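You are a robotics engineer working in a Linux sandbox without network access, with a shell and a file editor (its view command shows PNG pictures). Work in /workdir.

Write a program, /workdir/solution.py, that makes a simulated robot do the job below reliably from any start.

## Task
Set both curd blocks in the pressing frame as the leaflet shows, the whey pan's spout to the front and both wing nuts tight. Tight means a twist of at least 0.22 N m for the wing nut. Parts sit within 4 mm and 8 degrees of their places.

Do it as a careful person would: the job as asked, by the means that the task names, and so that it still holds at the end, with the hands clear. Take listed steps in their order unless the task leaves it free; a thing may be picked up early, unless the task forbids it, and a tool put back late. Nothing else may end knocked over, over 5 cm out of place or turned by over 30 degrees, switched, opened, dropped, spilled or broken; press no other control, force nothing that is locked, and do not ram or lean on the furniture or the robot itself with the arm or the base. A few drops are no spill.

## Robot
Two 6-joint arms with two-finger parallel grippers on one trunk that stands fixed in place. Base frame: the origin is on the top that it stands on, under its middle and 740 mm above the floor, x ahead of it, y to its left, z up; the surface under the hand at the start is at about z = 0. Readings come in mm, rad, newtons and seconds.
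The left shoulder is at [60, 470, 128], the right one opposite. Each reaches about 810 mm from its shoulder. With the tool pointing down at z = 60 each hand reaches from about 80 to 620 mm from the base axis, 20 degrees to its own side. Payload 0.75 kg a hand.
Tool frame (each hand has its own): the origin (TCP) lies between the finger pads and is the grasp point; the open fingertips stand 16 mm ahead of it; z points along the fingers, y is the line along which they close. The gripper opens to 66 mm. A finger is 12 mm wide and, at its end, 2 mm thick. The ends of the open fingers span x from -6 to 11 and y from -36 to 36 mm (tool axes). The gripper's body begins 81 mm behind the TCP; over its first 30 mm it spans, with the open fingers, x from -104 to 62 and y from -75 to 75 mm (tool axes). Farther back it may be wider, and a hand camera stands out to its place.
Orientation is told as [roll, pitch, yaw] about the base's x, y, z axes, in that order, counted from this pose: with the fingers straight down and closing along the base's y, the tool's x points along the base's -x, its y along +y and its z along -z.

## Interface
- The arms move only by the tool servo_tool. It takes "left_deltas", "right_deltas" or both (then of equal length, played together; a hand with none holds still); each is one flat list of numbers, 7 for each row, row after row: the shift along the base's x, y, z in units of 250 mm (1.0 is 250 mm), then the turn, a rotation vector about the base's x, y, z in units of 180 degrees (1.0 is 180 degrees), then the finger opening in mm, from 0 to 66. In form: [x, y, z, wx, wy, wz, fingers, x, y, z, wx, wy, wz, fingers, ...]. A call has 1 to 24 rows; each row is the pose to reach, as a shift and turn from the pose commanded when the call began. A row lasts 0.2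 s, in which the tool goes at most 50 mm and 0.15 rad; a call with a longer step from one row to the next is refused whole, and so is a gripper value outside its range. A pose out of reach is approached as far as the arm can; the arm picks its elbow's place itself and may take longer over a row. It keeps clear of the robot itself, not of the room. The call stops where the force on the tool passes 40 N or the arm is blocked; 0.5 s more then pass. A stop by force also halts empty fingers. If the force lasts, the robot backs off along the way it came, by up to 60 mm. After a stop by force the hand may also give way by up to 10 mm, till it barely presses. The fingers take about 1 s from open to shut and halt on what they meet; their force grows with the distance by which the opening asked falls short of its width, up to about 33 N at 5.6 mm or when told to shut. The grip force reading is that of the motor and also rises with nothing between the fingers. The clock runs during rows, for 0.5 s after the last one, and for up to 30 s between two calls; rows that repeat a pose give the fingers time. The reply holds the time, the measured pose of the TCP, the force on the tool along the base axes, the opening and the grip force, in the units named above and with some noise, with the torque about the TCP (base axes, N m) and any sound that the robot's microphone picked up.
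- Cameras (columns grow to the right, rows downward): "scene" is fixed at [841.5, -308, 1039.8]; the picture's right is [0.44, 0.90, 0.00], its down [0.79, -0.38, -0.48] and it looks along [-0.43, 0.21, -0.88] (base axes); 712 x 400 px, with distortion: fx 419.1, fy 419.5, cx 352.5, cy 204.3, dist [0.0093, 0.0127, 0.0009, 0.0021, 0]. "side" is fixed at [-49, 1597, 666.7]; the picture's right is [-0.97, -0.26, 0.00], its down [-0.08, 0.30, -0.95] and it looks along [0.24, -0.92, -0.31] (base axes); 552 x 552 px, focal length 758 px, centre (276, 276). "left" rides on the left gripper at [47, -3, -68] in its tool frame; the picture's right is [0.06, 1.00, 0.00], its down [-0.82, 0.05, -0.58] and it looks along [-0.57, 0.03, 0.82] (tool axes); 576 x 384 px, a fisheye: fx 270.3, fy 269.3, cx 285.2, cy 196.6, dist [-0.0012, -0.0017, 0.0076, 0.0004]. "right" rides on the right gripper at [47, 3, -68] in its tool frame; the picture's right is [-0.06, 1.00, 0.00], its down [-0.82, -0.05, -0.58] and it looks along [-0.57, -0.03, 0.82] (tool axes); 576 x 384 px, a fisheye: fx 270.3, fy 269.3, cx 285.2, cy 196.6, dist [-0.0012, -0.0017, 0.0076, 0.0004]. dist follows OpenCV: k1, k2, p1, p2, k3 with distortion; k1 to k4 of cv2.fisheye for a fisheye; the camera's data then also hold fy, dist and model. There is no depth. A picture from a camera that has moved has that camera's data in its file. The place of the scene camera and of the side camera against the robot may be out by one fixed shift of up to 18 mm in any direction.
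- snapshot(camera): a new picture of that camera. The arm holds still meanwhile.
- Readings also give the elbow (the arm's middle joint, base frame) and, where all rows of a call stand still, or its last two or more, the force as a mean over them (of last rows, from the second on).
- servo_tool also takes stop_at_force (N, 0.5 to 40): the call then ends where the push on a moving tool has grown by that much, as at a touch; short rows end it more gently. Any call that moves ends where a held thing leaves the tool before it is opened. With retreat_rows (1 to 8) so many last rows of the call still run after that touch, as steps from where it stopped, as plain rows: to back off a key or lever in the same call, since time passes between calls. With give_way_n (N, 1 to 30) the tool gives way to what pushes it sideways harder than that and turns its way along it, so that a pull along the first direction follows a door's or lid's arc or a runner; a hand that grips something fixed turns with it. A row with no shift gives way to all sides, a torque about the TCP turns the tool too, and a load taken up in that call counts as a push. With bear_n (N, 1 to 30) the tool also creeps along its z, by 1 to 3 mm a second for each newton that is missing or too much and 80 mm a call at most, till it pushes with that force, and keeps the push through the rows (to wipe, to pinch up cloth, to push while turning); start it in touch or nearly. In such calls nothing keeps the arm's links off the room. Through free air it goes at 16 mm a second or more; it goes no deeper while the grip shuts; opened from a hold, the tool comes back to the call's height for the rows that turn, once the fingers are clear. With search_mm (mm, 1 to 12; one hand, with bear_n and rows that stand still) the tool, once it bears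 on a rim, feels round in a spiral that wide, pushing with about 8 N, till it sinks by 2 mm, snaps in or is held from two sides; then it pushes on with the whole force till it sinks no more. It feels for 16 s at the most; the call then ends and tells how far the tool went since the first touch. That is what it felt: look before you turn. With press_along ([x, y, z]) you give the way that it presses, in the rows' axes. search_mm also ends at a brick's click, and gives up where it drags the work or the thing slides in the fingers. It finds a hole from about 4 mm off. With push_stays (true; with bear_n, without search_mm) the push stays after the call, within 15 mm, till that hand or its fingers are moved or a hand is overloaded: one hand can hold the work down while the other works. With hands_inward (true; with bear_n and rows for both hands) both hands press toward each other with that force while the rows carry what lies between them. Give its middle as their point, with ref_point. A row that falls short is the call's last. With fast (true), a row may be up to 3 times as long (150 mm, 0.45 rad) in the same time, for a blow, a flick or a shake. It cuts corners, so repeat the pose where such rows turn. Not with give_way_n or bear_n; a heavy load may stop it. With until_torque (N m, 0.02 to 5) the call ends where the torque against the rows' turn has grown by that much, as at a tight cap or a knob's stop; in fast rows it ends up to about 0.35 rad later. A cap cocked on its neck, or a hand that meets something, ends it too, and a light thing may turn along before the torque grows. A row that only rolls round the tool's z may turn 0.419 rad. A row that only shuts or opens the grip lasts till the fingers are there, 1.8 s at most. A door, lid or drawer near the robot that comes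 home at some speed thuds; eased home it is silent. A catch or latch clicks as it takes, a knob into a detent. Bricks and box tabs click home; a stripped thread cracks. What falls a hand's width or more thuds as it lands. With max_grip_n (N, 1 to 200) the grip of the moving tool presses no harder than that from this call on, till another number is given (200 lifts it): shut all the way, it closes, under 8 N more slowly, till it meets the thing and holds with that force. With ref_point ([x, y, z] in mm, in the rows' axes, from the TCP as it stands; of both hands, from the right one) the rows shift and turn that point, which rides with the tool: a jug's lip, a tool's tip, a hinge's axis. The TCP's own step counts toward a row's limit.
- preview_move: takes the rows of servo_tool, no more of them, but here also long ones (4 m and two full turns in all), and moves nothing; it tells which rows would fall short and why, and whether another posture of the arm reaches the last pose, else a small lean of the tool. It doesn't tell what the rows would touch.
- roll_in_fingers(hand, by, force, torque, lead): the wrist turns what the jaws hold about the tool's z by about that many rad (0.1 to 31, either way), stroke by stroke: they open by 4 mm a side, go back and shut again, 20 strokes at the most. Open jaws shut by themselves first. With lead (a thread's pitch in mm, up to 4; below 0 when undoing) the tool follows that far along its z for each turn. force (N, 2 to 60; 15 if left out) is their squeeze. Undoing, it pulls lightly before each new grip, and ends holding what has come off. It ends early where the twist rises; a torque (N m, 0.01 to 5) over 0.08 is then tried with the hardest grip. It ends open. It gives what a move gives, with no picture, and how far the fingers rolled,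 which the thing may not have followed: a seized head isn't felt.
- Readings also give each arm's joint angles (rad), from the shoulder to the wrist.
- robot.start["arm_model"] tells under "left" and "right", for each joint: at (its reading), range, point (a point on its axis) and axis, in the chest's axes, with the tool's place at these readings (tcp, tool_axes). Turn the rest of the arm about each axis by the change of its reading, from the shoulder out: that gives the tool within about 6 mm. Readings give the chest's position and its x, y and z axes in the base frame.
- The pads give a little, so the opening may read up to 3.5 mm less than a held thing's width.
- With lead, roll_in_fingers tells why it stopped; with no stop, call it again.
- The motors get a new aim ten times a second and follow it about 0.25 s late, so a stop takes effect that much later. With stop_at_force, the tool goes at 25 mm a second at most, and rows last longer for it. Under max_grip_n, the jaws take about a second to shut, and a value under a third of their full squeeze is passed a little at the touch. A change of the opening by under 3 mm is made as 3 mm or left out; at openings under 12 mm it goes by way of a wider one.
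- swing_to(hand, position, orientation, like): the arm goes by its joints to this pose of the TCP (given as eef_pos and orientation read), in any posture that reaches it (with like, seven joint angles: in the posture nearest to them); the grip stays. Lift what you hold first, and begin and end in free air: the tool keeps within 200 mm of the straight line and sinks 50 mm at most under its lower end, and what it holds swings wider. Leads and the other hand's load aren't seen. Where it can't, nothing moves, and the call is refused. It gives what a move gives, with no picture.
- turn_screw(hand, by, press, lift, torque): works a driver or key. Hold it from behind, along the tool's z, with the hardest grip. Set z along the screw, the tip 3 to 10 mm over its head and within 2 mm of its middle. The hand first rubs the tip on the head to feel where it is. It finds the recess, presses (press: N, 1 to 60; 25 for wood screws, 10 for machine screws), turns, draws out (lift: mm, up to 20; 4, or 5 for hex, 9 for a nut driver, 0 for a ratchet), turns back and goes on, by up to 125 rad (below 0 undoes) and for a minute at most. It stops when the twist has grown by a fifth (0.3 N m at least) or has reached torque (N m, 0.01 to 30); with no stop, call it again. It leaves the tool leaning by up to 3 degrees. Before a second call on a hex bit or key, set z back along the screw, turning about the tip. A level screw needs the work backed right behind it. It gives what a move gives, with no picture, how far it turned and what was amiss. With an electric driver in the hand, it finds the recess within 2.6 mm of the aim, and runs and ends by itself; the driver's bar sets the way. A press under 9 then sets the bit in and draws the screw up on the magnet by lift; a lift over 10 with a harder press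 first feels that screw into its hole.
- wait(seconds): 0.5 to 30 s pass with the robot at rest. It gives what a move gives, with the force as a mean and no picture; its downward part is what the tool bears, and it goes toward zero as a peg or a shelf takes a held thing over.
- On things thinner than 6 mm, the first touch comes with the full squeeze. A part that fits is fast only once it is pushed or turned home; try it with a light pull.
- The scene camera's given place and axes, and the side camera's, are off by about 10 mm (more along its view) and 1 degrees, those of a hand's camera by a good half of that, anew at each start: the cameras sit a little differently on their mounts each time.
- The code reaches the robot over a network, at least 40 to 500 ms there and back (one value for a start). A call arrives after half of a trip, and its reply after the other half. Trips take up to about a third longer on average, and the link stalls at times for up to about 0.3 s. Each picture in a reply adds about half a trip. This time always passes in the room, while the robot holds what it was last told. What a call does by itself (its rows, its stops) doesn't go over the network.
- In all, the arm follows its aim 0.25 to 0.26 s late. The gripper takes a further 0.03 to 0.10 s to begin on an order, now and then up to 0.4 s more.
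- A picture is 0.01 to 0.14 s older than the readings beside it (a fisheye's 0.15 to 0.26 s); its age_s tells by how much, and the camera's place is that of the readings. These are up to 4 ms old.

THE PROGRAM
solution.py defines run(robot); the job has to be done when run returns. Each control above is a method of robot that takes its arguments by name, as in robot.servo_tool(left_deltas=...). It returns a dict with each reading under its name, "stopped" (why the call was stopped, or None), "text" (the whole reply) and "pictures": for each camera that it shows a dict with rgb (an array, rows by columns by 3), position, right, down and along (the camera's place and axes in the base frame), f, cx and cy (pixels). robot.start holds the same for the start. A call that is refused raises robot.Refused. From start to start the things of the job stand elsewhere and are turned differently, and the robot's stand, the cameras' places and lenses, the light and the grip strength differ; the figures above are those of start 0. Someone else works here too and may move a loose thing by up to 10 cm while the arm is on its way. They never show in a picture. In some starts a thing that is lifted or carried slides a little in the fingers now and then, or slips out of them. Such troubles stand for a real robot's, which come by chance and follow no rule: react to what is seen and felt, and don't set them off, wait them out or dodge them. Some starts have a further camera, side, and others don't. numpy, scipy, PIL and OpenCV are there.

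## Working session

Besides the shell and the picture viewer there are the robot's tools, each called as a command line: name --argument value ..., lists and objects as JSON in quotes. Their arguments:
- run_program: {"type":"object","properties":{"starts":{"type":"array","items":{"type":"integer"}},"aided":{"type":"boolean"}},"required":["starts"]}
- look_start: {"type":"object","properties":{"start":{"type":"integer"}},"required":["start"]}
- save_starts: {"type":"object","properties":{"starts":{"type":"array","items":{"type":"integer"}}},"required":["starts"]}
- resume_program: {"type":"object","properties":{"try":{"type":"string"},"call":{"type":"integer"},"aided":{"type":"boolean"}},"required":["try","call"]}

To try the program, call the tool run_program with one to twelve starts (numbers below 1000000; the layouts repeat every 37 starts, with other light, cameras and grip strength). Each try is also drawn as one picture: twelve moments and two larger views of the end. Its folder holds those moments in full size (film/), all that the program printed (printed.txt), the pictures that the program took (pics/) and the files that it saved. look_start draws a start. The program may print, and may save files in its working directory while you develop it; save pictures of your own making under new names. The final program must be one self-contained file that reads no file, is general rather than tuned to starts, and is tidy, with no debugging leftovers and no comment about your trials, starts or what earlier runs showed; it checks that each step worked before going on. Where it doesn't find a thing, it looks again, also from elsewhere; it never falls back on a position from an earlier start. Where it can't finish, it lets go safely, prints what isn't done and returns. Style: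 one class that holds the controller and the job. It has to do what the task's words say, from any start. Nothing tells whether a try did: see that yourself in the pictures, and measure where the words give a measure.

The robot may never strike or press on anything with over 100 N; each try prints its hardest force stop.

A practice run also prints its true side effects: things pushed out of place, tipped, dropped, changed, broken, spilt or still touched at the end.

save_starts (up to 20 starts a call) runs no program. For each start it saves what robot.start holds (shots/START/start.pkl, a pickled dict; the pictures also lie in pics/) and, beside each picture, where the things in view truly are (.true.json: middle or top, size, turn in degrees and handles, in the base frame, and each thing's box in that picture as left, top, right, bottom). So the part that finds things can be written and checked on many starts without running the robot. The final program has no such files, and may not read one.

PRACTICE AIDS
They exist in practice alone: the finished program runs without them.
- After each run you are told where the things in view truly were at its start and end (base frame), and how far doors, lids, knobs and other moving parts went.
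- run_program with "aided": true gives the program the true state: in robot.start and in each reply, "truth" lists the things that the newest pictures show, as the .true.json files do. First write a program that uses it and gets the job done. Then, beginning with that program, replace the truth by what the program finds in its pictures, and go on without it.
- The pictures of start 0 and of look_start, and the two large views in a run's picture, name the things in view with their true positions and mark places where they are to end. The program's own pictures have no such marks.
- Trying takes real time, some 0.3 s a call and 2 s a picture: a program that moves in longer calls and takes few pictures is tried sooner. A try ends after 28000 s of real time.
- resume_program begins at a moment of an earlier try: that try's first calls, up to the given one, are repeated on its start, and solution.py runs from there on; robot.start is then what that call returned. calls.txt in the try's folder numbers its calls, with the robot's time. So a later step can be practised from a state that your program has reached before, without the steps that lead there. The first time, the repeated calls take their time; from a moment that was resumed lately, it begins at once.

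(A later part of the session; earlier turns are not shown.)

```bash
cd /workdir/runs/018_start0; cut -c1-190 trace.txt | sed 's/|.*//' 
```

```text
491 CHECKPOINT nut
491 TAKE nut right tilt 0 cost 0.1  [ 261.2 -345.1   -0. ]
   493 look r nut sup 0.84 rel [-104.6 -196.8 -164.7] lean 0.3 yaw -18.8 
   495 look r nut sup 0.85 rel [-104.3 -196.5 -164.7] lean 0.3 yaw -18.8 
   496 glide err [-0.4 -0.5 -0.7] [-0.2  0.1 -0.1] F [-1.4 -0.4  2.8] w 35.2 
   497 fingers 0 -> 20.0 F [0.6 0.3 5.9]
   498 glide err [ 0.3 -0.5 -0.5] [-0.1  0.1  0.4] F [ 0.1  0.9 -4. ] w 20.0 
   499 look r nut sup 0.93 rel [-103.8 -196.9 -135.1] lean 2.1 yaw -18.7 inhand [0.2 0.  0.3] [-0.1 -2.1 -0.1] 
499 PUT [-19.8  16.4  -6.3   5.7]
   502 look r nut sup 0.88 rel [ 1.6 -0.4 62.8] lean 0.8 yaw 87.2 inhand [0.  0.  0.5] [-0.1 -2.6 -0.1] 
   504 look r nut sup 0.94 rel [ 0.1  1.5 17.7] lean 0.2 yaw 87.3 inhand [-0.1 -0.   0.6] [-0.1 -2.7 -0.1] 
   505 glide err [-0.6  0.5 -0.4] [-0.1 -0.2  0.1] F [5.  6.3 0.7] w 20.0 
   506 look r nut sup 0.92 rel [0.1 1.4 7.6] lean 0.3 yaw 87.7 inhand [-0.1 -0.   0.7] [-0.1 -2.8 -0.1] 
   507 glide err [-0.7 -0.4  0.6] [-0.1 -0.2  0.1] F [ 0.8  2.  -2.1] w 20.0 
   508 look r nut sup 0.93 rel [-0.1  0.9  7.8] lean 0.3 yaw 87.7 inhand [-0.1 -0.1  0.7] [-0.1 -2.9 -0.2] 
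   509 glide err [-0.8 -0.4  0.9] [ 0.2 -0.   0.1] F [3.4 2.9 0.3] w 20.0 
   510 look r nut sup 0.93 rel [-0.2  1.   8.1] lean 0.3 yaw 87.8 inhand [-0.2 -0.1  0.7] [-0.1 -2.9 -0.2] 
   511 glide err [-0.6 -0.9  1.4] [ 0.1  0.  -0.1] F [ 0.4  0.4 -0.6] w 20.0 
   512 look r nut sup 0.91 rel [-0.1  0.6  8.3] lean 0.3 yaw 87.5 inhand [-0.2 -0.1  0.7] [-0.1 -2.9 -0.2] 
   513 glide err [-0.7 -1.  -1.4] [-0.2  0.3  0.1] F [-2.9 -4.6 -2.6] w 20.0 
   514 look r nut sup 0.92 rel [-0.4  0.4  5.5] lean 0.3 yaw 87.7 inhand [-0.2 -0.1  0.7] [-0.1 -2.9 -0.2] 
   515 glide err [ 0.1  0.1 -1.2] [ 0.1 -0.  -0. ] F [4.3 4.7 0.8] w 20.0 
   516 look r nut sup 0.92 rel [0.2 1.6 5.8] lean 0.1 yaw 87.6 inhand [-0.2 -0.1  0.7] [-0.1 -3.  -0.2] 
   517 glide err [ 0.5 -0.4 -0.8] [ 0.2  0.1 -0.2] F [ 3.3  4.3 -1. ] w 20.0 
   518 look r nut sup 0.91 rel [0.6 1.2 6.1] lean 0.2 yaw 87.5 inhand [-0.2 -0.1  0.7] [-0.1 -3.  -0.2] 
   519 glide err [0.4 0.  4.9] [ 0.5 -0.5  0. ] F [6.2 4.7 3.3] w 20.0 
   520 look r nut sup 0.96 rel [0.7 1.6 3.7] lean 0.8 yaw 87.6 inhand [-0.2 -0.1  0.7] [-0.1 -3.  -0.2] 
   521 glide err [ 1.7 -1.9  2.1] [ 0.  -0.4 -0.2] F [-0.2 -1.4  7.5] w 20.0 
   522 look r nut sup 1.00 rel [ 1.6 -0.4  0.6] lean 2.6 yaw -89.9 inhand [ 0.2 -0.1  0.7] [ 0.1 -5.3  2.4] 
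   523 glide err [ 0.4 -0.6  0.2] [ 0.2 -0.1 -0.1] F [-4.6 -5.  -1.9] w 20.0 
   524 look r nut sup 0.95 rel [1.1 0.9 7.8] lean 1.0 yaw 87.9 inhand [0.1 0.  0.6] [-0.2 -5.9  2.9] 
   525 glide err [0.2 0.1 1.1] [-0.   0.   0.2] F [-5.6 -4.5 -3.5] w 20.0 
   526 look r nut sup 0.94 rel [0.2 1.2 8. ] lean 0.1 yaw 88.0 inhand [0.  0.1 0.6] [-0.3 -6.1  3.1] 
   527 glide err [ 0.  -0.3  1.4] [ 0.  -0.2  0.2] F [3.  3.7 0.4] w 20.0 
   528 look r nut sup 0.95 rel [0.5 1.  8.4] lean 0.3 yaw 87.9 inhand [-0.   0.1  0.6] [-0.3 -6.2  3.3] 
   529 glide err [-0.1 -0.1  1.4] [ 0.1 -0.3  0.1] F [4.4 4.8 0.3] w 20.0 
   530 look r nut sup 0.95 rel [0.2 1.3 8.5] lean 0.4 yaw 87.8 inhand [-0.   0.1  0.6] [-0.4 -6.3  3.3] 
   531 glide err [-0.5 -0.5  0.2] [ 0.  -0.1 -0.2] F [-2.3 -1.4 -1.1] w 20.0 
   532 look r nut sup 0.94 rel [-0.3  0.7  7.2] lean 0.2 yaw 87.5 inhand [-0.   0.1  0.6] [-0.4 -6.4  3.4] 
   533 glide err [-0.5 -1.2 -0.3] [-0.1  0.  -0. ] F [-4.1 -4.3 -1.3] w 20.0 
   534 look r nut sup 0.96 rel [-0.1  0.1  6.6] lean 0.1 yaw 87.6 inhand [-0.   0.1  0.6] [-0.4 -6.4  3.4] 
   535 glide err [ 0.5 -1.4  2. ] [-0.2  0.1 -0.1] F [-1.4 -4.9  7.3] w 20.0 
   536 look r nut sup 1.00 rel [ 1.5 -0.4  0.2] lean 2.0 yaw 85.1 inhand [-0.7 -0.   0.5] [-0.6 -8.5  1. ] 
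   537 glide err [ 0.7 -1.5  1.8] [-0.3 -0.1 -0.3] F [-6.5 -7.  -1.2] w 20.0 
   538 glide err [ 0.9 -1.2  1. ] [-0.3 -0.1 -0.3] F [ 2.3 -0.9 13.7] w 20.0 
   539 glide err [ 0.8 -1.2  1. ] [-0.2 -0.1 -0.2] F [-0.8 -4.5  5.3] w 20.0 
   542 glide err [-0.1  0.1 -4.5] [-0.1  0.2 -0. ] F [-2.2 -4.9 -7.8] w 18.7 
   543 look r nut sup 0.18 rel [ 0.3 -1.5 -1.8] lean 0.6 yaw 10.3 inhand [-0.6 -0.1  0.5] [-0.6 -8.5  1. ] 
   545 fingers 35 -> 34.8 F [ 2.1  1.9 -1.2]
   546 glide err [-0.6  0.9 -1.3] [0.1 0.2 0.3] F [-5.1 -5.7 -2.9] w 34.8 
   547 look r nut sup 0.90 rel [-0.8  1.4 -1. ] lean 3.3 yaw 30.2 
547 CHECKPOINT tighten
   550 roll q6 -1.171 () tool [  -0.  -108.2  216. ] F [5.4 6.6 2.8] T -0.16 0.06 -0.03 w 65.8 False
   551 glide err [ 0.9 -0.8  0.4] [ 0.  0. -0.] F [5.4 5.9 2.7] w 65.8 
   553 roll q6 2.288 (0.39,) tool [   0.4 -109.1  188. ] F [ 1.9  1.2 -0.2] T -0.03 -0.06 0.06 w 27.7 False
   554 fingers 66.0 -> 65.8 F [ 1.1  1.4 -1.6]
   555 look r nut sup 0.82 rel [-0.7  1.2 -1.8] lean 3.4 yaw 57.3 
   557 roll q6 -1.632 () tool [  -0.  -108.5  189.2] F [3.  2.4 0.6] T 0.01 0.05 0.01 w 65.8 False
   558 glide err [ 0.4 -0.2  0.1] [-0.1 -0.1 -0.1] F [0.2 0.1 1.9] w 65.8 
   560 roll q6 2.285 (0.39,) tool [   0.1 -109.4  183.5] F [-1.7 -2.4  1.6] T -0.03 0.03 0.04 w 28.4 False
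   561 fingers 66.0 -> 66.0 F [-1.4 -0.9  0.5]
   562 look r nut sup 0.79 rel [-0.7  1.1 -2.6] lean 3.4 yaw 58.5 
   564 roll q6 -1.655 () tool [   0.  -108.2  182.6] F [-1.3 -2.2  0.1] T -0.04 0.13 0.00 w 66.0 False
   565 glide err [ 0.5  0.  -0.3] [-0.  -0.1 -0.1] F [ 0.7  1.6 -2.6] w 66.0 
   567 roll q6 2.286 (0.39,) tool [   1.2 -108.7  187.8] F [ 2.8  1.3 -1.3] T -0.03 -0.05 0.06 w 27.7 False
   568 fingers 66.0 -> 65.8 F [ 3.8  2.7 -0.1]
   569 look r nut sup 0.81 rel [-0.8  1.1 -3.5] lean 3.5 yaw 54.9 
   571 roll q6 -1.588 () tool [  -0.2 -107.5  189.4] F [ 2.7  2.2 -1.5] T -0.06 -0.04 0.01 w 65.8 False
   572 glide err [-0.3  0.2 -0.7] [-0.  -0.   0.1] F [0.9 1.9 2.7] w 65.8 
   574 roll q6 2.290 (0.39,) tool [   1.5 -109.4  181.9] F [-2.3 -2.   1.2] T -0.01 -0.01 0.04 w 28.6 False
   575 fingers 66.0 -> 65.6 F [-0.4 -1.3  0.7]
   576 look r nut sup 0.80 rel [-0.8  1.1 -4.3] lean 3.5 yaw 56.8 
   578 roll q6 -1.621 () tool [   1.4 -108.5  180.7] F [-2.9 -4.  -1.5] T 0.13 -0.08 0.02 w 65.6 False
   579 glide err [ 0.5 -0.5  0.4] [-0.  -0.1 -0.3] F [ 2.6  0.6 -2.4] w 65.6 
   581 roll q6 2.285 (0.39,) tool [   0.8 -109.   187.7] F [4.7 4.  2.6] T -0.12 0.05 0.06 w 27.9 False
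   582 fingers 66.0 -> 66.0 F [2.8 1.9 0. ]
   583 look r nut sup 0.84 rel [-0.8  1.  -5. ] lean 3.5 yaw 56.7 
   585 roll q6 -1.621 () tool [   0.2 -108.3  188.6] F [ 2.6  2.6 -0.1] T -0.03 0.10 -0.03 w 66.0 False
   586 glide err [-0.4 -0.1  1.2] [ 0.  -0.1 -0.1] F [ 0.1 -0.6  2.7] w 66.0 
   588 roll q6 2.293 (0.39,) tool [   0.7 -108.5  179.5] F [-1.  -2.2  0.6] T 0.01 0.03 0.06 w 28.2 False
   589 fingers 66.0 -> 66.0 F [-0.6 -1.1 -0.3]
   590 look r nut sup 0.82 rel [-0.7  1.1 -5.8] lean 3.5 yaw 54.5 
   592 roll q6 -1.583 () tool [  -0.9 -107.6  179.1] F [-1.  -1.2  0.7] T -0.08 0.09 0.04 w 66.0 False
   593 glide err [ 0.2 -0.2 -0.7] [-0.  -0.1 -0.2] F [ 0.8  1.4 -1.4] w 66.0 
   595 roll q6 2.285 (0.39,) tool [   2.2 -109.8  183.4] F [ 1.6  0.2 -2.1] T -0.04 -0.05 0.04 w 28.4 False
   596 fingers 66.0 -> 66.0 F [ 1.   1.5 -0.8]
   597 look r nut sup 0.81 rel [-0.8  1.  -6.7] lean 3.5 yaw 56.0 
   599 roll q6 -1.607 () tool [   2.6 -108.3  186.1] F [ 1.4  2.3 -1.7] T 0.17 -0.11 0.02 w 66.0 False
   600 glide err [-0.1  0.7  0.1] [0.  0.  0.1] F [0.  0.9 2.3] w 66.0 
   602 roll q6 2.286 (0.39,) tool [   0.4 -108.5  178.9] F [-0.5 -3.3  1.5] T -0.07 0.00 0.03 w 27.7 False
   603 fingers 66.0 -> 65.8 F [-0.7  0.5  1.8]
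   604 look r nut sup 0.79 rel [-0.8  0.9 -7.5] lean 3.5 yaw 56.0 
   606 roll q6 -1.609 () tool [  -0.5 -107.6  177.5] F [ 0.  -0.1  1. ] T -0.07 0.11 -0.01 w 65.8 False
   607 glide err [ 0.9 -0.2 -0. ] [ 0.1  0.  -0.1] F [ 0.7  1.7 -1.8] w 65.8 
   609 roll q6 2.283 (0.39,) tool [   3.2 -109.1  182.3] F [ 1.4  1.5 -0.4] T -0.07 0.02 0.06 w 28.2 False
   610 fingers 66.0 -> 66.0 F [ 0.3 -0.1 -2.6]
   611 look r nut sup 0.83 rel [-0.7  0.8 -8.3] lean 3.6 yaw 51.8 
   613 roll q6 -1.534 () tool [   2.6 -108.5  183.7] F [ 0.9  1.6 -1.6] T 0.11 -0.11 0.01 w 66.0 False
   614 glide err [-0.3 -0.6  0.4] [0.  0.1 0.2] F [ 0.7 -0.5  1.9] w 66.0 
   617 roll q6 2.288 (0.08,) tool [  -1.1 -109.7  174.7] F [-1.1 -3.   0.2] T 0.05 -0.01 0.03 w 27.7 False
   618 fingers 66.0 -> 65.8 F [-2.6 -2.9 -0.4]
   619 look r nut sup 0.81 rel [-0.7  0.7 -9.2] lean 3.6 yaw 58.5 
   621 roll q6 -1.655 () tool [  -2.1 -108.2  174.2] F [-1.9 -2.4  0. ] T 0.01 -0.01 0.04 w 65.8 False
   622 glide err [-0.4  0.8  0.7] [ 0.1 -0.3 -0.1] F [ 1.5  2.4 -1.7] w 65.8 
624 TEXT stopped in row 24 (right hand): the torque grew by the amount asked; the commanded pose is now the measured one
   624 roll q6 1.899 (0.08,) tool [   3.7 -110.5  183.3] F [-0.1 -0.4 -0.1] T 0.08 0.01 -0.01 w 28.2 True
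624 CHECKPOINT probe
   625 roll q6 1.908 () tool [   3.7 -110.5  183.3] F [1.9 0.9 2.3] T -0.11 0.26 0.16 w 28.4 False
   626 roll q6 1.927 () tool [   3.9 -110.6  183.3] F [1.3 0.8 2.4] T -0.08 0.14 0.29 w 27.9 False
   627 roll q6 1.939 () tool [   3.8 -110.6  183.3] F [-2.7 -2.4 -0.8] T 0.06 -0.24 0.41 w 27.7 False
   628 roll q6 1.958 () tool [   3.8 -110.7  183.2] F [-0.2 -0.5  2.5] T 0.05 -0.13 0.45 w 27.7 False
   629 roll q6 1.984 () tool [   3.7 -110.8  183.3] F [-2.4 -4.1 -4.2] T 0.10 -0.21 0.51 w 27.7 False
   630 roll q6 2.011 () tool [   3.8 -110.8  183.2] F [ 0.7 -0.9  3.6] T 0.13 0.12 0.58 w 27.9 False
   631 roll q6 2.030 () tool [   3.8 -110.9  183.2] F [ 0.1 -3.  -0.3] T 0.09 -0.18 0.66 w 27.9 False
   632 roll q6 2.051 () tool [   3.6 -111.   183.2] F [-1.4 -2.6 -1.1] T 0.09 -0.16 0.71 w 27.9 False
   633 roll q6 2.072 () tool [   3.6 -111.1  183.2] F [-3.7 -5.  -6.5] T 0.05 -0.20 0.76 w 27.9 False
   634 roll q6 2.089 () tool [   3.6 -111.2  183.2] F [-0.9 -4.2 -2.1] T 0.04 -0.22 0.78 w 27.9 False
   635 roll q6 2.114 () tool [   3.5 -111.3  183.2] F [-1.2 -3.5 -2.9] T 0.09 -0.17 0.81 w 27.9 False
   636 roll q6 2.135 () tool [   3.5 -111.4  183.2] F [-0.7 -3.   1.8] T -0.05 0.08 0.82 w 28.2 False
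   637 roll q6 2.157 () tool [   3.5 -111.4  183.2] F [ 0.2 -2.   0.6] T -0.06 0.13 0.92 w 28.2 False
   638 roll q6 2.180 () tool [   3.4 -111.5  183.3] F [-0.6 -4.8  1. ] T -0.04 0.10 0.97 w 28.6 False
   639 roll q6 2.218 () tool [   3.5 -112.   183.4] F [-0.6 -2.2  3.7] T -0.13 0.12 0.80 w 29.7 False
   640 roll q6 2.231 () tool [   3.5 -112.   183.4] F [-1.2 -3.4  1.9] T -0.09 0.09 0.96 w 29.9 False
   641 roll q6 2.248 () tool [   3.5 -112.1  183.4] F [-1.2 -4.   1.4] T 0.00 0.07 1.03 w 30.1 False
   642 roll q6 2.265 () tool [   3.6 -112.1  183.4] F [-1.6 -5.   0.6] T 0.02 0.00 1.23 w 30.6 False
   643 roll q6 2.286 () tool [   3.6 -112.2  183.5] F [-2.3 -5.6  1.7] T 0.08 -0.01 1.27 w 30.8 False
   644 roll q6 2.307 () tool [   3.6 -112.3  183.5] F [-1.  -5.3  1.3] T 0.16 0.03 1.36 w 30.8 False
   645 roll q6 2.014 () tool [   2.9 -111.5  183.4] F [-2.2 -2.2 -0.9] T -0.04 -0.05 -0.01 w 27.5 False
   646 fingers 66 -> 65.6 F [-2.  -2.2 -1.9]
   647 look r nut sup 0.87 rel [ -0.1   0.5 -10.4] lean 1.8 yaw 66.5 
   648 glide err [1.4 0.1 3.3] [ 0.3 -0.5 -0. ] F [-3.3 -3.4 -2.8] w 65.6 
   649 look r nut sup 0.98 rel [-0.6  1.  -9.7] lean 3.0 yaw 66.0 
650 CHECKPOINT end
```

```bash
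cd /workdir; ls; ls src dev; wc -l src/*.py; cat src/1_helpers.py src/2_models.py
```

```text
dev
pics
runs
shots
solution.py
src
start0
tmp
dev:
armerr.py
ba.py
base.py
build.py
common.py
edit.py
ex1.py
ex2.py
ex3.py
ex4.py
ex5.py
ex6.py
ex7.py
ex8.py
fing.py
fit0.py
fr.py
fric.py
geo.py
gmm.py
kin0.py
lab.py
lay.py
look.py
rec.py
sheet.py
sol.py
t1.py
t10.py
t11.py
t12.py
t13.py
t14.py
t15.py
t16.py
t17.py
t18.py
t19.py
t2.py
t20.py
t21.py
t22.py
t23.py
t24.py
t25.py
t3.py
t4.py
t5.py
t6.py
t7.py
t8.py
t9.py
tile.py
up1.py
up2.py
viz.py

src:
1_helpers.py
2_models.py
3_sight.py
4_motion.py
5_plan.py
6_skills.py
7_nuts.py
8_job.py
9_run.py
  246 src/1_helpers.py
  301 src/2_models.py
  457 src/3_sight.py
  113 src/4_motion.py
  157 src/5_plan.py
  195 src/6_skills.py
   51 src/7_nuts.py
  103 src/8_job.py
    4 src/9_run.py
 1627 total
"""Sets two curd blocks in the cheese pressing frame, as its leaflet shows.

The hand cameras match the outlines of the parts against solid models. One Kalman filter
holds the poses of all parts together with the errors of the arms and of the camera mounts.
Each part is taken with a grip planned against those models, lined up over its seat by sight,
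lowered, let go and checked. Lengths are in mm, angles in rad.
"""
import itertools
from types import SimpleNamespace as Record

import cv2
import numpy as np
from scipy.spatial import ConvexHull
from scipy.spatial.transform import Rotation

# ---------------------------------------------------------------- rigid motions

X_AXIS, Y_AXIS, Z_AXIS = np.eye(3)


def pose(position=(0, 0, 0), rotation=np.eye(3)):
    result = np.eye(4)
    result[:3, :3], result[:3, 3] = rotation, position
    return result


def shift(x=0.0, y=0.0, z=0.0):
    return pose((x, y, z))


def turn(axis, angle=1.0):
    return pose(rotation=cv2.Rodrigues(np.asarray(axis, float) * angle)[0])


def inverse(frame):
    return pose(-frame[:3, 3] @ frame[:3, :3], frame[:3, :3].T)


def carry(frame, points):
    return points @ frame[:3, :3].T + frame[:3, 3]


def nudged(frame, change):
    """The frame shifted by change[:3] and turned about its own origin by change[3:]."""
    return pose(frame[:3, 3] + change[:3], turn(change[3:])[:3, :3] @ frame[:3, :3])


def difference(goal, frame):
    """The change that nudges frame onto goal."""
    spin = Rotation.from_matrix(goal[:3, :3] @ frame[:3, :3].T).as_rotvec()
    return np.r_[goal[:3, 3] - frame[:3, 3], spin]


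def cross_matrix(v):
    return np.array([[0, -v[2], v[1]], [v[2], 0, -v[0]], [-v[1], v[0], 0]])


def unit(v):
    return v / (np.linalg.norm(v, axis=-1, keepdims=True) + 1e-12)


def heading(frame):
    return np.arctan2(frame[1, 0] - frame[0, 1], frame[0, 0] + frame[1, 1])


def lean(frame):
    return np.arccos(np.clip(frame[2, 2], -1, 1))


def wrapped(angle, period=2 * np.pi):
    return (angle + period / 2) % period - period / 2


# ---------------------------------------------------------------- solids

TABLE, WOOD, STEEL, BLUE, WHITE, CREAM, RED, BLACK, BRASS, SHINY, OTHER = range(11)


def bounded(points, **fields):
    middle = (points.min(0) + points.max(0)) / 2
    size = np.linalg.norm(points - middle, axis=1).max()
    return Record(points=points, middle=middle, size=size, **fields)


def hull(points, material):
    """A convex solid, with its faces as planes and its edges with the two faces at each."""
    points = np.array(points, float)
    shell = ConvexHull(points)
    ends, faces = [], []
    for i, neighbours in enumerate(shell.neighbors):
        for corner, j in enumerate(neighbours):
            if j > i and shell.equations[i, :3] @ shell.equations[j, :3] < 0.9999:
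                ends.append(points[np.delete(shell.simplices[i], corner)])
                faces.append(shell.equations[[i, j]])
    return bounded(points, material=material, radius=None, ends=np.array(ends),
                   faces=np.array(faces), planes=np.unique(shell.equations.round(6), axis=0))


def box(xs, ys, zs, material, bevel=0.0):
    corners = np.array(list(itertools.product(xs, ys, zs)), float)
    inward = np.sign(corners.mean(0) - corners) * bevel
    return hull(np.vstack([corners + inward * keep for keep in 1 - np.eye(3)]), material)


def tube(radius, zs, material, bore=0.0, at=(0, 0)):
    """An upright cylinder, hollow if it has a bore."""
    angles = np.arange(12) * np.pi / 6
    rim = at + radius * np.c_[np.cos(angles), np.sin(angles)]
    points = np.vstack([np.c_[rim, np.full(12, z)] for z in zs])
    return bounded(points, material=material, radius=radius, bore=bore, zs=zs,
                   at=np.array(at, float))


def chamfered(radius, zs, material, bevel, at=(0, 0)):
    return [tube(radius, (zs[0] + bevel, zs[1] - bevel), material, at=at),
            tube(radius - bevel, zs, material, at=at)]


def shape(solids, **fields):
    return bounded(np.vstack([solid.points for solid in solids]), solids=solids, **fields)


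def circle_span(radius, start, rays):
    a, b = (rays[:, :2] ** 2).sum(1) + 1e-12, rays[:, :2] @ start
    square = b * b - a * (start @ start - radius ** 2)
    root = np.sqrt(np.maximum(square, 0))
    return np.where(square > 0, (-b - root) / a, 1e9), np.where(square > 0, (root - b) / a, -1e9)


def ray_span(solid, eye, rays):
    """Where each ray enters and leaves the solid; it misses if it leaves first."""
    if solid.radius is None:
        slope = rays @ solid.planes[:, :3].T + 1e-12
        reach = -(solid.planes[:, :3] @ eye + solid.planes[:, 3]) / slope
        return np.where(slope < 0, reach, -1e9).max(1), np.where(slope > 0, reach, 1e9).min(1)
    caps = (np.array(solid.zs)[:, None] - eye[2]) / (rays[:, 2] + 1e-12)
    enter, leave = circle_span(solid.radius, eye[:2] - solid.at, rays)
    enter, leave = np.maximum(enter, caps.min(0)), np.minimum(leave, caps.max(0))
    if solid.bore:
        near, far = circle_span(solid.bore, eye[:2] - solid.at, rays)
        enter = np.where((near <= enter) & (enter <= far), far, enter)
    return enter, leave


def aimed_at(ball, eye, rays):
    way = ball.middle - eye
    square = way @ way - ball.size ** 2
    return np.nonzero(rays @ way > (np.sqrt(square) if square > 0 else -1e9))[0]


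def cast(eye, rays, bodies):
    """For each ray the material that it meets first, and which of the (shape, pose) bodies."""
    depth = eye[2] / np.maximum(-rays[:, 2], 1e-6)
    material, owner = np.full(len(rays), TABLE), np.full(len(rays), -1)
    for number, (form, frame) in enumerate(bodies):
        start, ways = carry(inverse(frame), eye), rays @ frame[:3, :3]
        near = aimed_at(form, start, ways)
        ways = ways[near]
        for solid in form.solids if len(near) else ():
            some = aimed_at(solid, start, ways)
            if len(some):
                enter, leave = ray_span(solid, start, ways[some])
                hit = (0 < enter) & (enter < leave) & (enter < depth[near[some]])
                which = near[some[hit]]
                depth[which], material[which], owner[which] = enter[hit], solid.material, number
    return material, owner


def silhouette(solid, eye, spacing):
    """Points on the solid's outline as seen from eye, with tangents and outward directions."""
    pieces, lines = [], []
    if solid.radius is None:
        front = solid.faces[..., :3] @ eye + solid.faces[..., 3] > 0
        edge = front[:, 0] != front[:, 1]
        lines = list(zip(solid.ends[edge], solid.faces[edge, :, :3].sum(1)))
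    else:
        for radius, sign in ((solid.radius, 1), (solid.bore, -1))[:2 if solid.bore else 1]:
            angles = np.linspace(0, 2 * np.pi, max(8, int(6.3 * radius / spacing)), False)
            out = np.c_[np.cos(angles), np.sin(angles), 0 * angles]
            for z, cap in zip(solid.zs, (-Z_AXIS, Z_AXIS)):
                points = np.r_[solid.at, z] + radius * out
                edge = (sign * ((eye - points) * out).sum(1) > 0) != ((eye - points) @ cap > 0)
                along = out[edge][:, [1, 0, 2]] * (-1, 1, 0)
                pieces.append(np.c_[points[edge], along, sign * out[edge] + cap])
        way = eye[:2] - solid.at
        for side in (-1, 1) if np.hypot(*way) > solid.radius else ():
            angle = np.arctan2(way[1], way[0]) + side * np.arccos(solid.radius / np.hypot(*way))
            out = np.array([np.cos(angle), np.sin(angle), 0])
            lines.append((np.array([(*solid.at, z) for z in solid.zs]) + solid.radius * out, out))
    for (first, last), out in lines:
        length = np.linalg.norm(last - first)
        count = int(length / spacing + 0.6)
        piece = np.empty((count, 9))
        piece[:, :3] = first + (last - first) * (np.arange(count)[:, None] + 0.5) / max(count, 1)
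        piece[:, 3:6], piece[:, 6:] = (last - first) / length, out
        pieces.append(piece)
    return np.vstack(pieces + [np.empty((0, 9))])


def solid_distance(solid, points):
    """How far the points are outside the solid; a little too small beside its corners."""
    if solid.radius is None:
        return (points @ solid.planes[:, :3].T + solid.planes[:, 3]).max(1)
    radial = np.hypot(points[:, 0] - solid.at[0], points[:, 1] - solid.at[1])
    side = np.maximum(radial - solid.radius, solid.bore - radial if solid.bore else -1e9)
    return np.maximum(side, np.maximum(solid.zs[0] - points[:, 2], points[:, 2] - solid.zs[1]))


def obstacles(bodies):
    """The solids of the (shape, pose) bodies, each with the box that holds it."""
    parts = [(solid, frame) for form, frame in bodies for solid in form.solids]
    corners = [carry(frame, solid.points) for solid, frame in parts]
    return Record(parts=[(solid, inverse(frame)) for solid, frame in parts],
                  low=np.array([points.min(0) for points in corners]) - 2,
                  high=np.array([points.max(0) for points in corners]) + 2)


def clearance(points, around, enough):
    """The least distance of the points from the obstacles around, at most enough."""
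    planes = np.ascontiguousarray(points.T)
    gaps = np.maximum(around.low - planes.max(1), planes.min(1) - around.high).max(1)
    for index in np.argsort(gaps):
        if gaps[index] >= enough:
            break
        low, high = around.low[index, :, None], around.high[index, :, None]
        near = np.maximum(low - planes, planes - high).max(0) < enough
        if near.any():
            solid, view = around.parts[index]
            enough = min(enough, solid_distance(solid, carry(view, points[near])).min())
    return enough


def skin(solids, spacing):
    """Points spread over the surfaces of the solids."""
    points = []
    for solid in solids:
        low, high = solid.points.min(0), solid.points.max(0)
        axes = [np.linspace(a, b, int((b - a) / spacing) + 2) for a, b in zip(low, high)]
        grid = np.stack(np.meshgrid(*axes), -1).reshape(-1, 3)
        depth = solid_distance(solid, grid)
        points += [grid[(depth < 0.01) & (depth > -spacing * 0.7)], solid.points]
        for first, last in solid.ends if solid.radius is None else ():
            points.append(np.linspace(first, last, int(np.linalg.norm(last - first) / spacing) + 2))
    return np.unique(np.vstack(points).round(1), axis=0)


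# ---------------------------------------------------------------- the things on the table

SIDES = (-1, 1)
STUD_Y, SHOULDER_Z, STUD_TOP = 108.0, 136.5, 167.0
RING_Y = 48.0
WING = ((9, 3), (20, 8), (25, 18), (23, 25), (16, 24), (9, 12))

# Each part has its origin under its middle, with y along its length. Its outline repeats after
# a turn by period, which is 0 for round parts.
SHAPES = {
    'frame': shape(
        [box((-60, 60), (-135, 135), (0, 20), WOOD, 2)]
        + [tube(radius, zs, SHINY, at=(0, side * STUD_Y)) for side in SIDES
           for radius, zs in ((8, (20, SHOULDER_Z)), (4.9, (SHOULDER_Z, STUD_TOP - 1.5)),
                              (4.2, (STUD_TOP - 1.5, STUD_TOP)))]
        + [tube(3, (20, 29), SHINY, at=(a * x, b * y))
           for x, y in ((46, 60), (24, 94)) for a in SIDES for b in SIDES],
        count=1, period=np.pi),
    'leaflet': shape(
        [hull([(x, side * 210, z) for side in SIDES
               for x, z in ((-96, 2), (-93, 0), (93, 265), (96, 263))], CREAM),
         box((-93, 96), (-210, 210), (0, 3), CREAM),
         hull([(x, side * 130, z) for side in SIDES
               for x, z in ((-90, 0), (85, 245), (85, 0))], OTHER)],
        count=1, period=2 * np.pi),
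    'pan': shape(
        [box((-39, 39), (-87, 87), (0, 4), STEEL), box((39, 41), (-89, 89), (0, 18), STEEL),
         box((-75, -39), (-9, 9), (0, 2), STEEL)]
        + [box(xs, (side * y0, side * y1), (0, top), STEEL) for side in SIDES
           for xs, y0, y1, top in (((-39, 39), 87, 89, 18), ((-41, -39), 9, 89, 18),
                                   ((-75, -41), 9, 11, 11))],
        count=1, period=2 * np.pi),
    'bar': shape(
        [box((-18, 18), (-128, 128), (0, 18), WOOD, 1)]
        + [tube(6, (-0.05, 18.05), OTHER, at=(0, side * STUD_Y)) for side in SIDES],
        count=1, period=np.pi),
    'guide': shape(
        [tube(37, (0, 9), BLUE, 31, (0, side * RING_Y)) for side in SIDES]
        + [box((-12, 12), (-16, 16), (0, 9), BLUE), box((-15, 15), (-5.3, 5.3), (9, 30), BLUE)],
        count=1, period=np.pi),
    'mould': shape([tube(29.5, (0, 66), WHITE, 27), tube(27, (0, 4), WHITE)], count=2, period=0),
    'curd': shape(chamfered(24.5, (0, 46), CREAM, 2), count=2, period=0),
    'follower': shape([tube(25, (0, 12), BLUE)] + chamfered(9.5, (9, 36), BLUE, 1),
                      count=2, period=0),
    'spring': shape([tube(14, (0, 40), RED, 11)], count=2, period=0),
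    'pad': shape([tube(17, (8, 18), BLACK), tube(10, (0, 8), BLACK)], count=2, period=0),
    'nut': shape(
        [tube(10, (0, 12.7), BRASS, 4.7)]
        + [hull([(x, side * y, z) for x in (-2.5, 2.5) for y, z in WING], BRASS) for side in SIDES],
        count=2, period=np.pi),
}
TABLE_TOP = ((-40, -650), (780, 650))

# How each part is handled. A grip is a point of the part, the direction along which the fingers
# close, counted from its y, and its width there. The part meets its seat's rim when it is entry
# above its place, and is let go drop above it; play is how far to the side it may then be.
ACROSS = np.pi / 2
HANDLING = {kind: Record(grips=grips, force=force, sag=sag, entry=entry, drop=drop, play=play)
            for kind, grips, force, sag, entry, drop, play in (
    ('pan', [((40, 0, 11), side * ACROSS, 2) for side in SIDES], 200, 0.010, 9, 0, 2),
    ('guide', [((0, 0, 19), 0, 10.6), ((0, 0, 19), ACROSS, 30)], 20, 0.001, 14, 0, 2),
    ('mould', [((0, 0, 50), 0, 59)], 12, 0.001, 9, 0, 1.5),
    ('curd', [((0, 0, 42), 0, 49)], 4, 0.003, 62, 31, 2.5),
    ('follower', [((0, 0, 29), 0, 19)], 15, 0.001, 16, 1.5, 2),
    ('spring', [((0, 0, 28), 0, 28)], 12, 0.001, 24, 2, 1.5),
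    ('pad', [((0, 0, 13), 0, 34)], 12, 0.001, 8, 1, 1),
    ('bar', [((0, 0, 10), ACROSS, 36)], 200, 0.004, 30.5, 1, 1),
    ('nut', [((0, -0.5, 10), ACROSS, 20)], 25, 0.001, 3, -1.5, 1))}
SKINS = {kind: skin(SHAPES[kind].solids, 8) for kind in HANDLING}

# ---------------------------------------------------------------- the robot

SHOULDERS = {'left': (60, 470, 128), 'right': (60, -470, 128)}
JOINT_SIGNS = {'left': (-1, 1, 1, -1, 1, -1), 'right': (1, 1, 1, 1, 1, 1)}
LINKS = ((0, 0, 0), (0, 0, 0), (59.55, 0, 300), (0, 0, 300), (0, 0, 0), (0, 0, 0))
JOINT_AXES = (Z_AXIS, Y_AXIS, Y_AXIS, Z_AXIS, Y_AXIS, Z_AXIS)
WRIST_TO_TOOL = 199.8
JOINT_RANGE = np.array([(-2.6, 2.6), (-1.7, 1.2), (0.42, 3.0), (-1.3, 1.3), (0.35, 2.16),
                        (-3.0, 3.0)])
DOWNWARD = turn(Y_AXIS, np.pi)
FULL_OPENING = 66.0
FIXTURES = shape([tube(40, (0, 80), OTHER, at=(20, 0)), tube(22, (80, 900), OTHER, at=(20, 0))]
                 + [tube(radius, (0, top), OTHER, at=SHOULDERS[side][:2]) for side in SHOULDERS
                    for radius, top in ((100, 12), (65, 170))])

# The fingers, with y counted outward from the gripping face, and the rest of the hand.
FINGER_SECTIONS = ((16, -1, 9.2, 0, 1.5), (-30, -16.6, 18.2, 4, 20.7), (-50, -25, 26, 5, 30))
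FINGERS = {side: shape(
    [hull([(x, side * y, z) for z, x0, x1, y0, y1 in FINGER_SECTIONS
           for x in (x0, x1) for y in (y0, y1)], OTHER),
     box((-26, 28), (side * 1, side * 32), (-76, -44), OTHER, 4)]) for side in SIDES}
FINGER_EDGES = (((-0.8, -0.2, 15.6), (9.2, 0, 16), 1, 8),
                ((-0.8, -0.2, 15.6), (-16.6, 3.96, -30), -1, 24),
                ((9.2, 0.28, 16), (15.5, 14.6, -16.2), 1, 18))
PALM = shape([box(*spans, OTHER) for spans in (
    ((-112, -55), (-27, 27), (-145, -98)), ((-55, -30), (-20, 20), (-142, -120)),
    ((-30, 30), (-20, 20), (-145, -75)), ((-24, 24), (-77, 77), (-103, -74)),
    ((30, 70), (-14, 14), (-102, -70)), ((-36, 36), (-36, 36), (-236, -145)))])
FINGER_SKINS = {side: skin(FINGERS[side].solids, 7) for side in SIDES}
PALM_SKIN = skin(PALM.solids, 14)
LIMB = shape([box((-28, 28), (-32, 32), (-300, 0), OTHER)])
FOREARM_SKIN = skin(LIMB.solids, 28)
PAD_MIDDLE = np.array([3.5, 0, 10])
LONGEST_REACH = 596.0

# A joint turns only once its motor's aim leads it by its sag, plus or minus its friction. These
# are the first guesses of both, the doubt about them, and the scatter from move to move.
LEADS = np.array([(0, 3), (-18, 14), (-5.5, 6), (0, 1), (0, 3.5), (0, 1.5)]) * 1e-3
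LEAD_DOUBT = np.array([(0.5, 1.2), (7, 5), (3, 2), (0.5, 0.7), (1.5, 1.5), (0.5, 0.7)]) * 1e-3
LEAD_SCATTER = np.array([2, 3, 4, 2.5, 4, 3]) * 1e-3


def ways_to_hold(kind):
    """Poses of the tool in the part's axes, leaning about the line along which it closes."""
    grips, own = [], obstacles([(SHAPES[kind], np.eye(4))])
    for number, (point, angle, width) in enumerate(HANDLING[kind].grips):
        opening = min(width + 15, FULL_OPENING)
        hand = np.vstack([PALM_SKIN] + [FINGER_SKINS[s] + (0, s * opening / 2, 0) for s in SIDES])
        for tilt in np.radians(np.arange(-48, 49, 8)):
            tool = (shift(*point) @ turn(Z_AXIS, angle) @ turn(Y_AXIS, tilt) @ DOWNWARD
                    @ shift(*-PAD_MIDDLE))
            if clearance(carry(tool, hand), own, 2) > 1.5:
                grips.append(Record(tool=tool, width=width, opening=opening, tilt=abs(tilt),
                                    give=5 * (kind == 'curd'),
                                    cost=0.6 * abs(tilt) + 1.2 * tilt ** 2 + 0.1 * number))
    return sorted(grips, key=lambda grip: grip.cost)


GRIPS = {kind: ways_to_hold(kind) for kind in HANDLING}


def chain(side, joints):
    """The frame of each link, and last that of the tool."""
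    frames = [pose(SHOULDERS[side])]
    for link, axis, angle in zip(LINKS, JOINT_AXES, joints):
        frames.append(frames[-1] @ pose(link) @ turn(axis, angle))
    return frames[1:] + [frames[-1] @ shift(z=WRIST_TO_TOOL)]


def joint_twists(frames):
    """What a turn of each joint does to the tool, as columns (motion at the origin, turn)."""
    axes = np.array([frame[:3, :3] @ axis for frame, axis in zip(frames, JOINT_AXES)])
    return np.c_[np.cross([frame[:3, 3] for frame in frames[:6]], axes), axes].T


def solve_joints(side, tool):
    """The joint angles for a pose of the tool, with the arm stretched if it is out of reach."""
    wrist = tool[:3, 3] - WRIST_TO_TOOL * tool[:3, 2] - SHOULDERS[side]
    upper, fore = np.hypot(LINKS[2][0], LINKS[2][2]), LINKS[3][2]
    kink, waist = np.arctan2(LINKS[2][0], LINKS[2][2]), np.arctan2(wrist[1], wrist[0])
    bend = np.arccos(np.clip((wrist @ wrist - upper ** 2 - fore ** 2) / (2 * upper * fore), -1, 1))
    pitch = (np.arctan2(np.hypot(wrist[0], wrist[1]), wrist[2])
             - np.arctan2(fore * np.sin(bend), upper + fore * np.cos(bend)))
    rest = (turn(Z_AXIS, waist) @ turn(Y_AXIS, pitch + bend)).T @ tool
    return np.array([waist, pitch - kink, bend + kink, np.arctan2(rest[1, 2], rest[0, 2]),
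                     lean(rest), np.arctan2(rest[2, 1], -rest[2, 0])])


def joint_loads(side, joints):
    """For each joint the factors on its sag and on its friction in this posture."""
    reach = np.linalg.norm(chain(side, joints)[4][:2, 3] - SHOULDERS[side][:2])
    factors = np.ones((6, 2))
    factors[1] = (reach - 60) / 340, (reach + 120) / 520
    return factors


def nearest_posture(side, tool):
    """Joint angles for a pose of the tool, which leans outward if the arm cannot have it so."""
    for _ in range(6):
        joints = solve_joints(side, tool)
        wrist = tool[:3, 3] - WRIST_TO_TOOL * tool[:3, 2] - SHOULDERS[side]
        angle = max((np.linalg.norm(wrist) - LONGEST_REACH) / WRIST_TO_TOOL, joints[4] - 2.08)
        if angle < 0.001:
            break
        tool = nudged(tool, np.r_[0, 0, 0, unit(np.cross(tool[:3, 2], wrist)) * min(angle, 0.3)])
    return np.clip(joints, JOINT_RANGE[:, 0] + 0.05, JOINT_RANGE[:, 1] - 0.05)


def within_range(joints, margin=0.0):
    return bool(np.all((joints > JOINT_RANGE[:, 0] + margin)
                       & (joints < JOINT_RANGE[:, 1] - margin)))


# ---------------------------------------------------------------- pictures

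# Material and weight, then mean and spread of log brightness, log red/green and log blue/green,
# all counted from the colour of the table.
COLOURS = (
    (TABLE, .65, (-.1, 0, 0), (.2, .026, .03)),
    (TABLE, .25, (.12, .03, .03), (.15, .028, .03)),
    (TABLE, .1, (-.6, -.02, -.03), (.3, .035, .045)),
    (WOOD, .2, (-.6, .33, -.35), (.28, .04, .07)),
    (WOOD, .45, (.14, .29, -.2), (.2, .035, .05)),
    (WOOD, .35, (.3, .23, -.13), (.15, .055, .045)),
    (STEEL, .25, (-.6, .09, .08), (.35, .035, .04)),
    (STEEL, .75, (.08, .1, .115), (.22, .025, .027)),
    (BLUE, .6, (-.38, -.39, .62), (.3, .09, .07)),
    (BLUE, .4, (-.07, -.23, .5), (.22, .09, .08)),
    (WHITE, .2, (-.35, .11, .08), (.3, .028, .035)),
    (WHITE, .8, (.3, .11, .1), (.19, .028, .035)),
    (CREAM, .45, (.2, .14, -.04), (.25, .028, .04)),
    (CREAM, .55, (.56, .11, .11), (.14, .03, .065)),
    (RED, .7, (-.6, .97, .04), (.25, .12, .06)),
    (RED, .3, (-.45, .7, .06), (.2, .17, .06)),
    (BLACK, .4, (-1.1, .11, .12), (.35, .045, .05)),
    (BLACK, .6, (-.4, .12, .14), (.24, .026, .028)),
    (BRASS, .5, (-.97, .28, -.99), (.33, .07, .22)),
    (BRASS, .5, (-.24, .23, -.53), (.3, .065, .2)),
    (SHINY, 1, (-.35, .1, .05), (.55, .07, .1)),
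)
ANY_COLOUR = 3.0
IMAGE_CIRCLE = 281
CELL = 4


def project(lens, points):
    """The fisheye's pixels for points in the camera's axes."""
    radial = np.hypot(points[..., 0], points[..., 1]) + 1e-9
    angle = np.arctan2(radial, points[..., 2])
    square = np.minimum(angle ** 2, 2.0)
    scale = angle * (1 + square * np.polyval(lens['dist'][3::-1], square)) / radial
    return points[..., :2] * scale[..., None] * (lens['f'], lens['fy']) + (lens['cx'], lens['cy'])


def pixel_rays(lens, pixels):
    focal = np.array([lens['f'], lens['fy']])
    plane = (pixels - (lens['cx'], lens['cy'])) / focal
    for _ in range(3):
        angle = np.linalg.norm(plane, axis=-1, keepdims=True) + 1e-9
        rays = np.concatenate([plane * np.sin(angle) / angle, np.cos(angle)], -1)
        plane = plane + (pixels - project(lens, rays)) / focal
    return rays


def camera_frame(picture):
    left, _, right = np.linalg.svd(np.array([picture[k] for k in ('right', 'down', 'along')]).T)
    return pose(picture['position'], left @ right)


def colour_features(rgb):
    logs = np.log(cv2.GaussianBlur(rgb.astype(np.float32), (0, 0), 0.7) + 4)
    return np.dstack([logs.mean(2), logs[..., 0] - logs[..., 1], logs[..., 2] - logs[..., 1]])


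def likelihoods(features):
    """For each material how likely each pixel's colour is."""
    result = np.zeros((OTHER + 1,) + features.shape[:2], np.float32)
    planes = np.ascontiguousarray(np.moveaxis(features, 2, 0), np.float32)
    for material, weight, mean, spread in COLOURS:
        square = sum(np.square((plane - m) / s) for plane, m, s in zip(planes, mean, spread))
        result[material] += float(weight / np.prod(spread)) / np.square(np.square(1 + square / 5))
    result[OTHER] = ANY_COLOUR
    return result


def contrast(shot, first, second, pixels):
    """From 1 where the pixels show the first material to -1 where they show the second."""
    column, row = np.rint(np.moveaxis(pixels, -1, 0)).astype(int)
    height, width = shot.image.shape[:2]
    row, column = np.clip(row, 0, height - 1), np.clip(column, 0, width - 1)
    first, second = shot.likely[first, row, column], shot.likely[second, row, column]
    return (first - second) / (first + second + ANY_COLOUR)


def in_view(shot, pixels):
    """Which pixels lie in the picture and are not covered by the fingers."""
    column, row = (np.moveaxis(pixels, -1, 0) // CELL).astype(int)
    height, width = shot.open.shape
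    return shot.open[np.clip(row, 0, height - 1), np.clip(column, 0, width - 1)]


def sharp_edges(shot, pixels, normals, by_hue):
    """How far along each normal the nearest steep change of colour lies, to a part of a pixel.
    Where by_hue is set, changes between shades of grey do not count."""
    steps = np.arange(-3.5, 3.6, 0.5)
    where = (pixels[:, None] + normals[:, None] * steps[:, None]).astype(np.float32)
    colours = cv2.remap(shot.image, where, None, cv2.INTER_LINEAR, borderMode=cv2.BORDER_REPLICATE)
    change = colours[:, 11] - colours[:, 3]
    change = unit(change - np.outer(change @ shot.grey * by_hue, shot.grey))
    slope = ((colours[:, 2:] - colours[:, :-2]) * change[:, None]).sum(2)
    peak = slope[:, 3:10].argmax(1) + 3
    window = peak[:, None] + np.arange(-3, 4)
    slope = np.take_along_axis(slope, window, 1)
    weight = np.maximum(slope - 0.5 * slope[:, 3:4], 0) + 1e-6
    return (weight * steps[window + 1]).sum(1) / weight.sum(1)


def match_edges(shot, outline, reach):
    """Seeks, along each normal of the outline, the step from its inner to its outer material."""
    steps = np.arange(-reach - 3, reach + 4)
    where = outline.pixels[:, None] + outline.normals[:, None] * steps[:, None]
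    sign = contrast(shot, outline.inner[:, None], outline.outer[:, None], where)
    band = sign[:, :-2] + sign[:, 1:-1] + sign[:, 2:]
    score, steps = (band[:, :-4] - band[:, 4:]) / 6, steps[3:-3]
    best = (score * np.exp(-0.25 * (steps / reach) ** 2)).argmax(1)
    outline.score = score[np.arange(len(best)), best]
    rough = outline.pixels + outline.normals * steps[best, None]
    pair = np.sort([outline.inner, outline.outer], 0)
    by_hue = (pair[0] < STEEL) & (pair[1] == STEEL)
    fine = sharp_edges(shot, rough, outline.normals, by_hue)
    outline.found = rough + outline.normals * fine[:, None]
```

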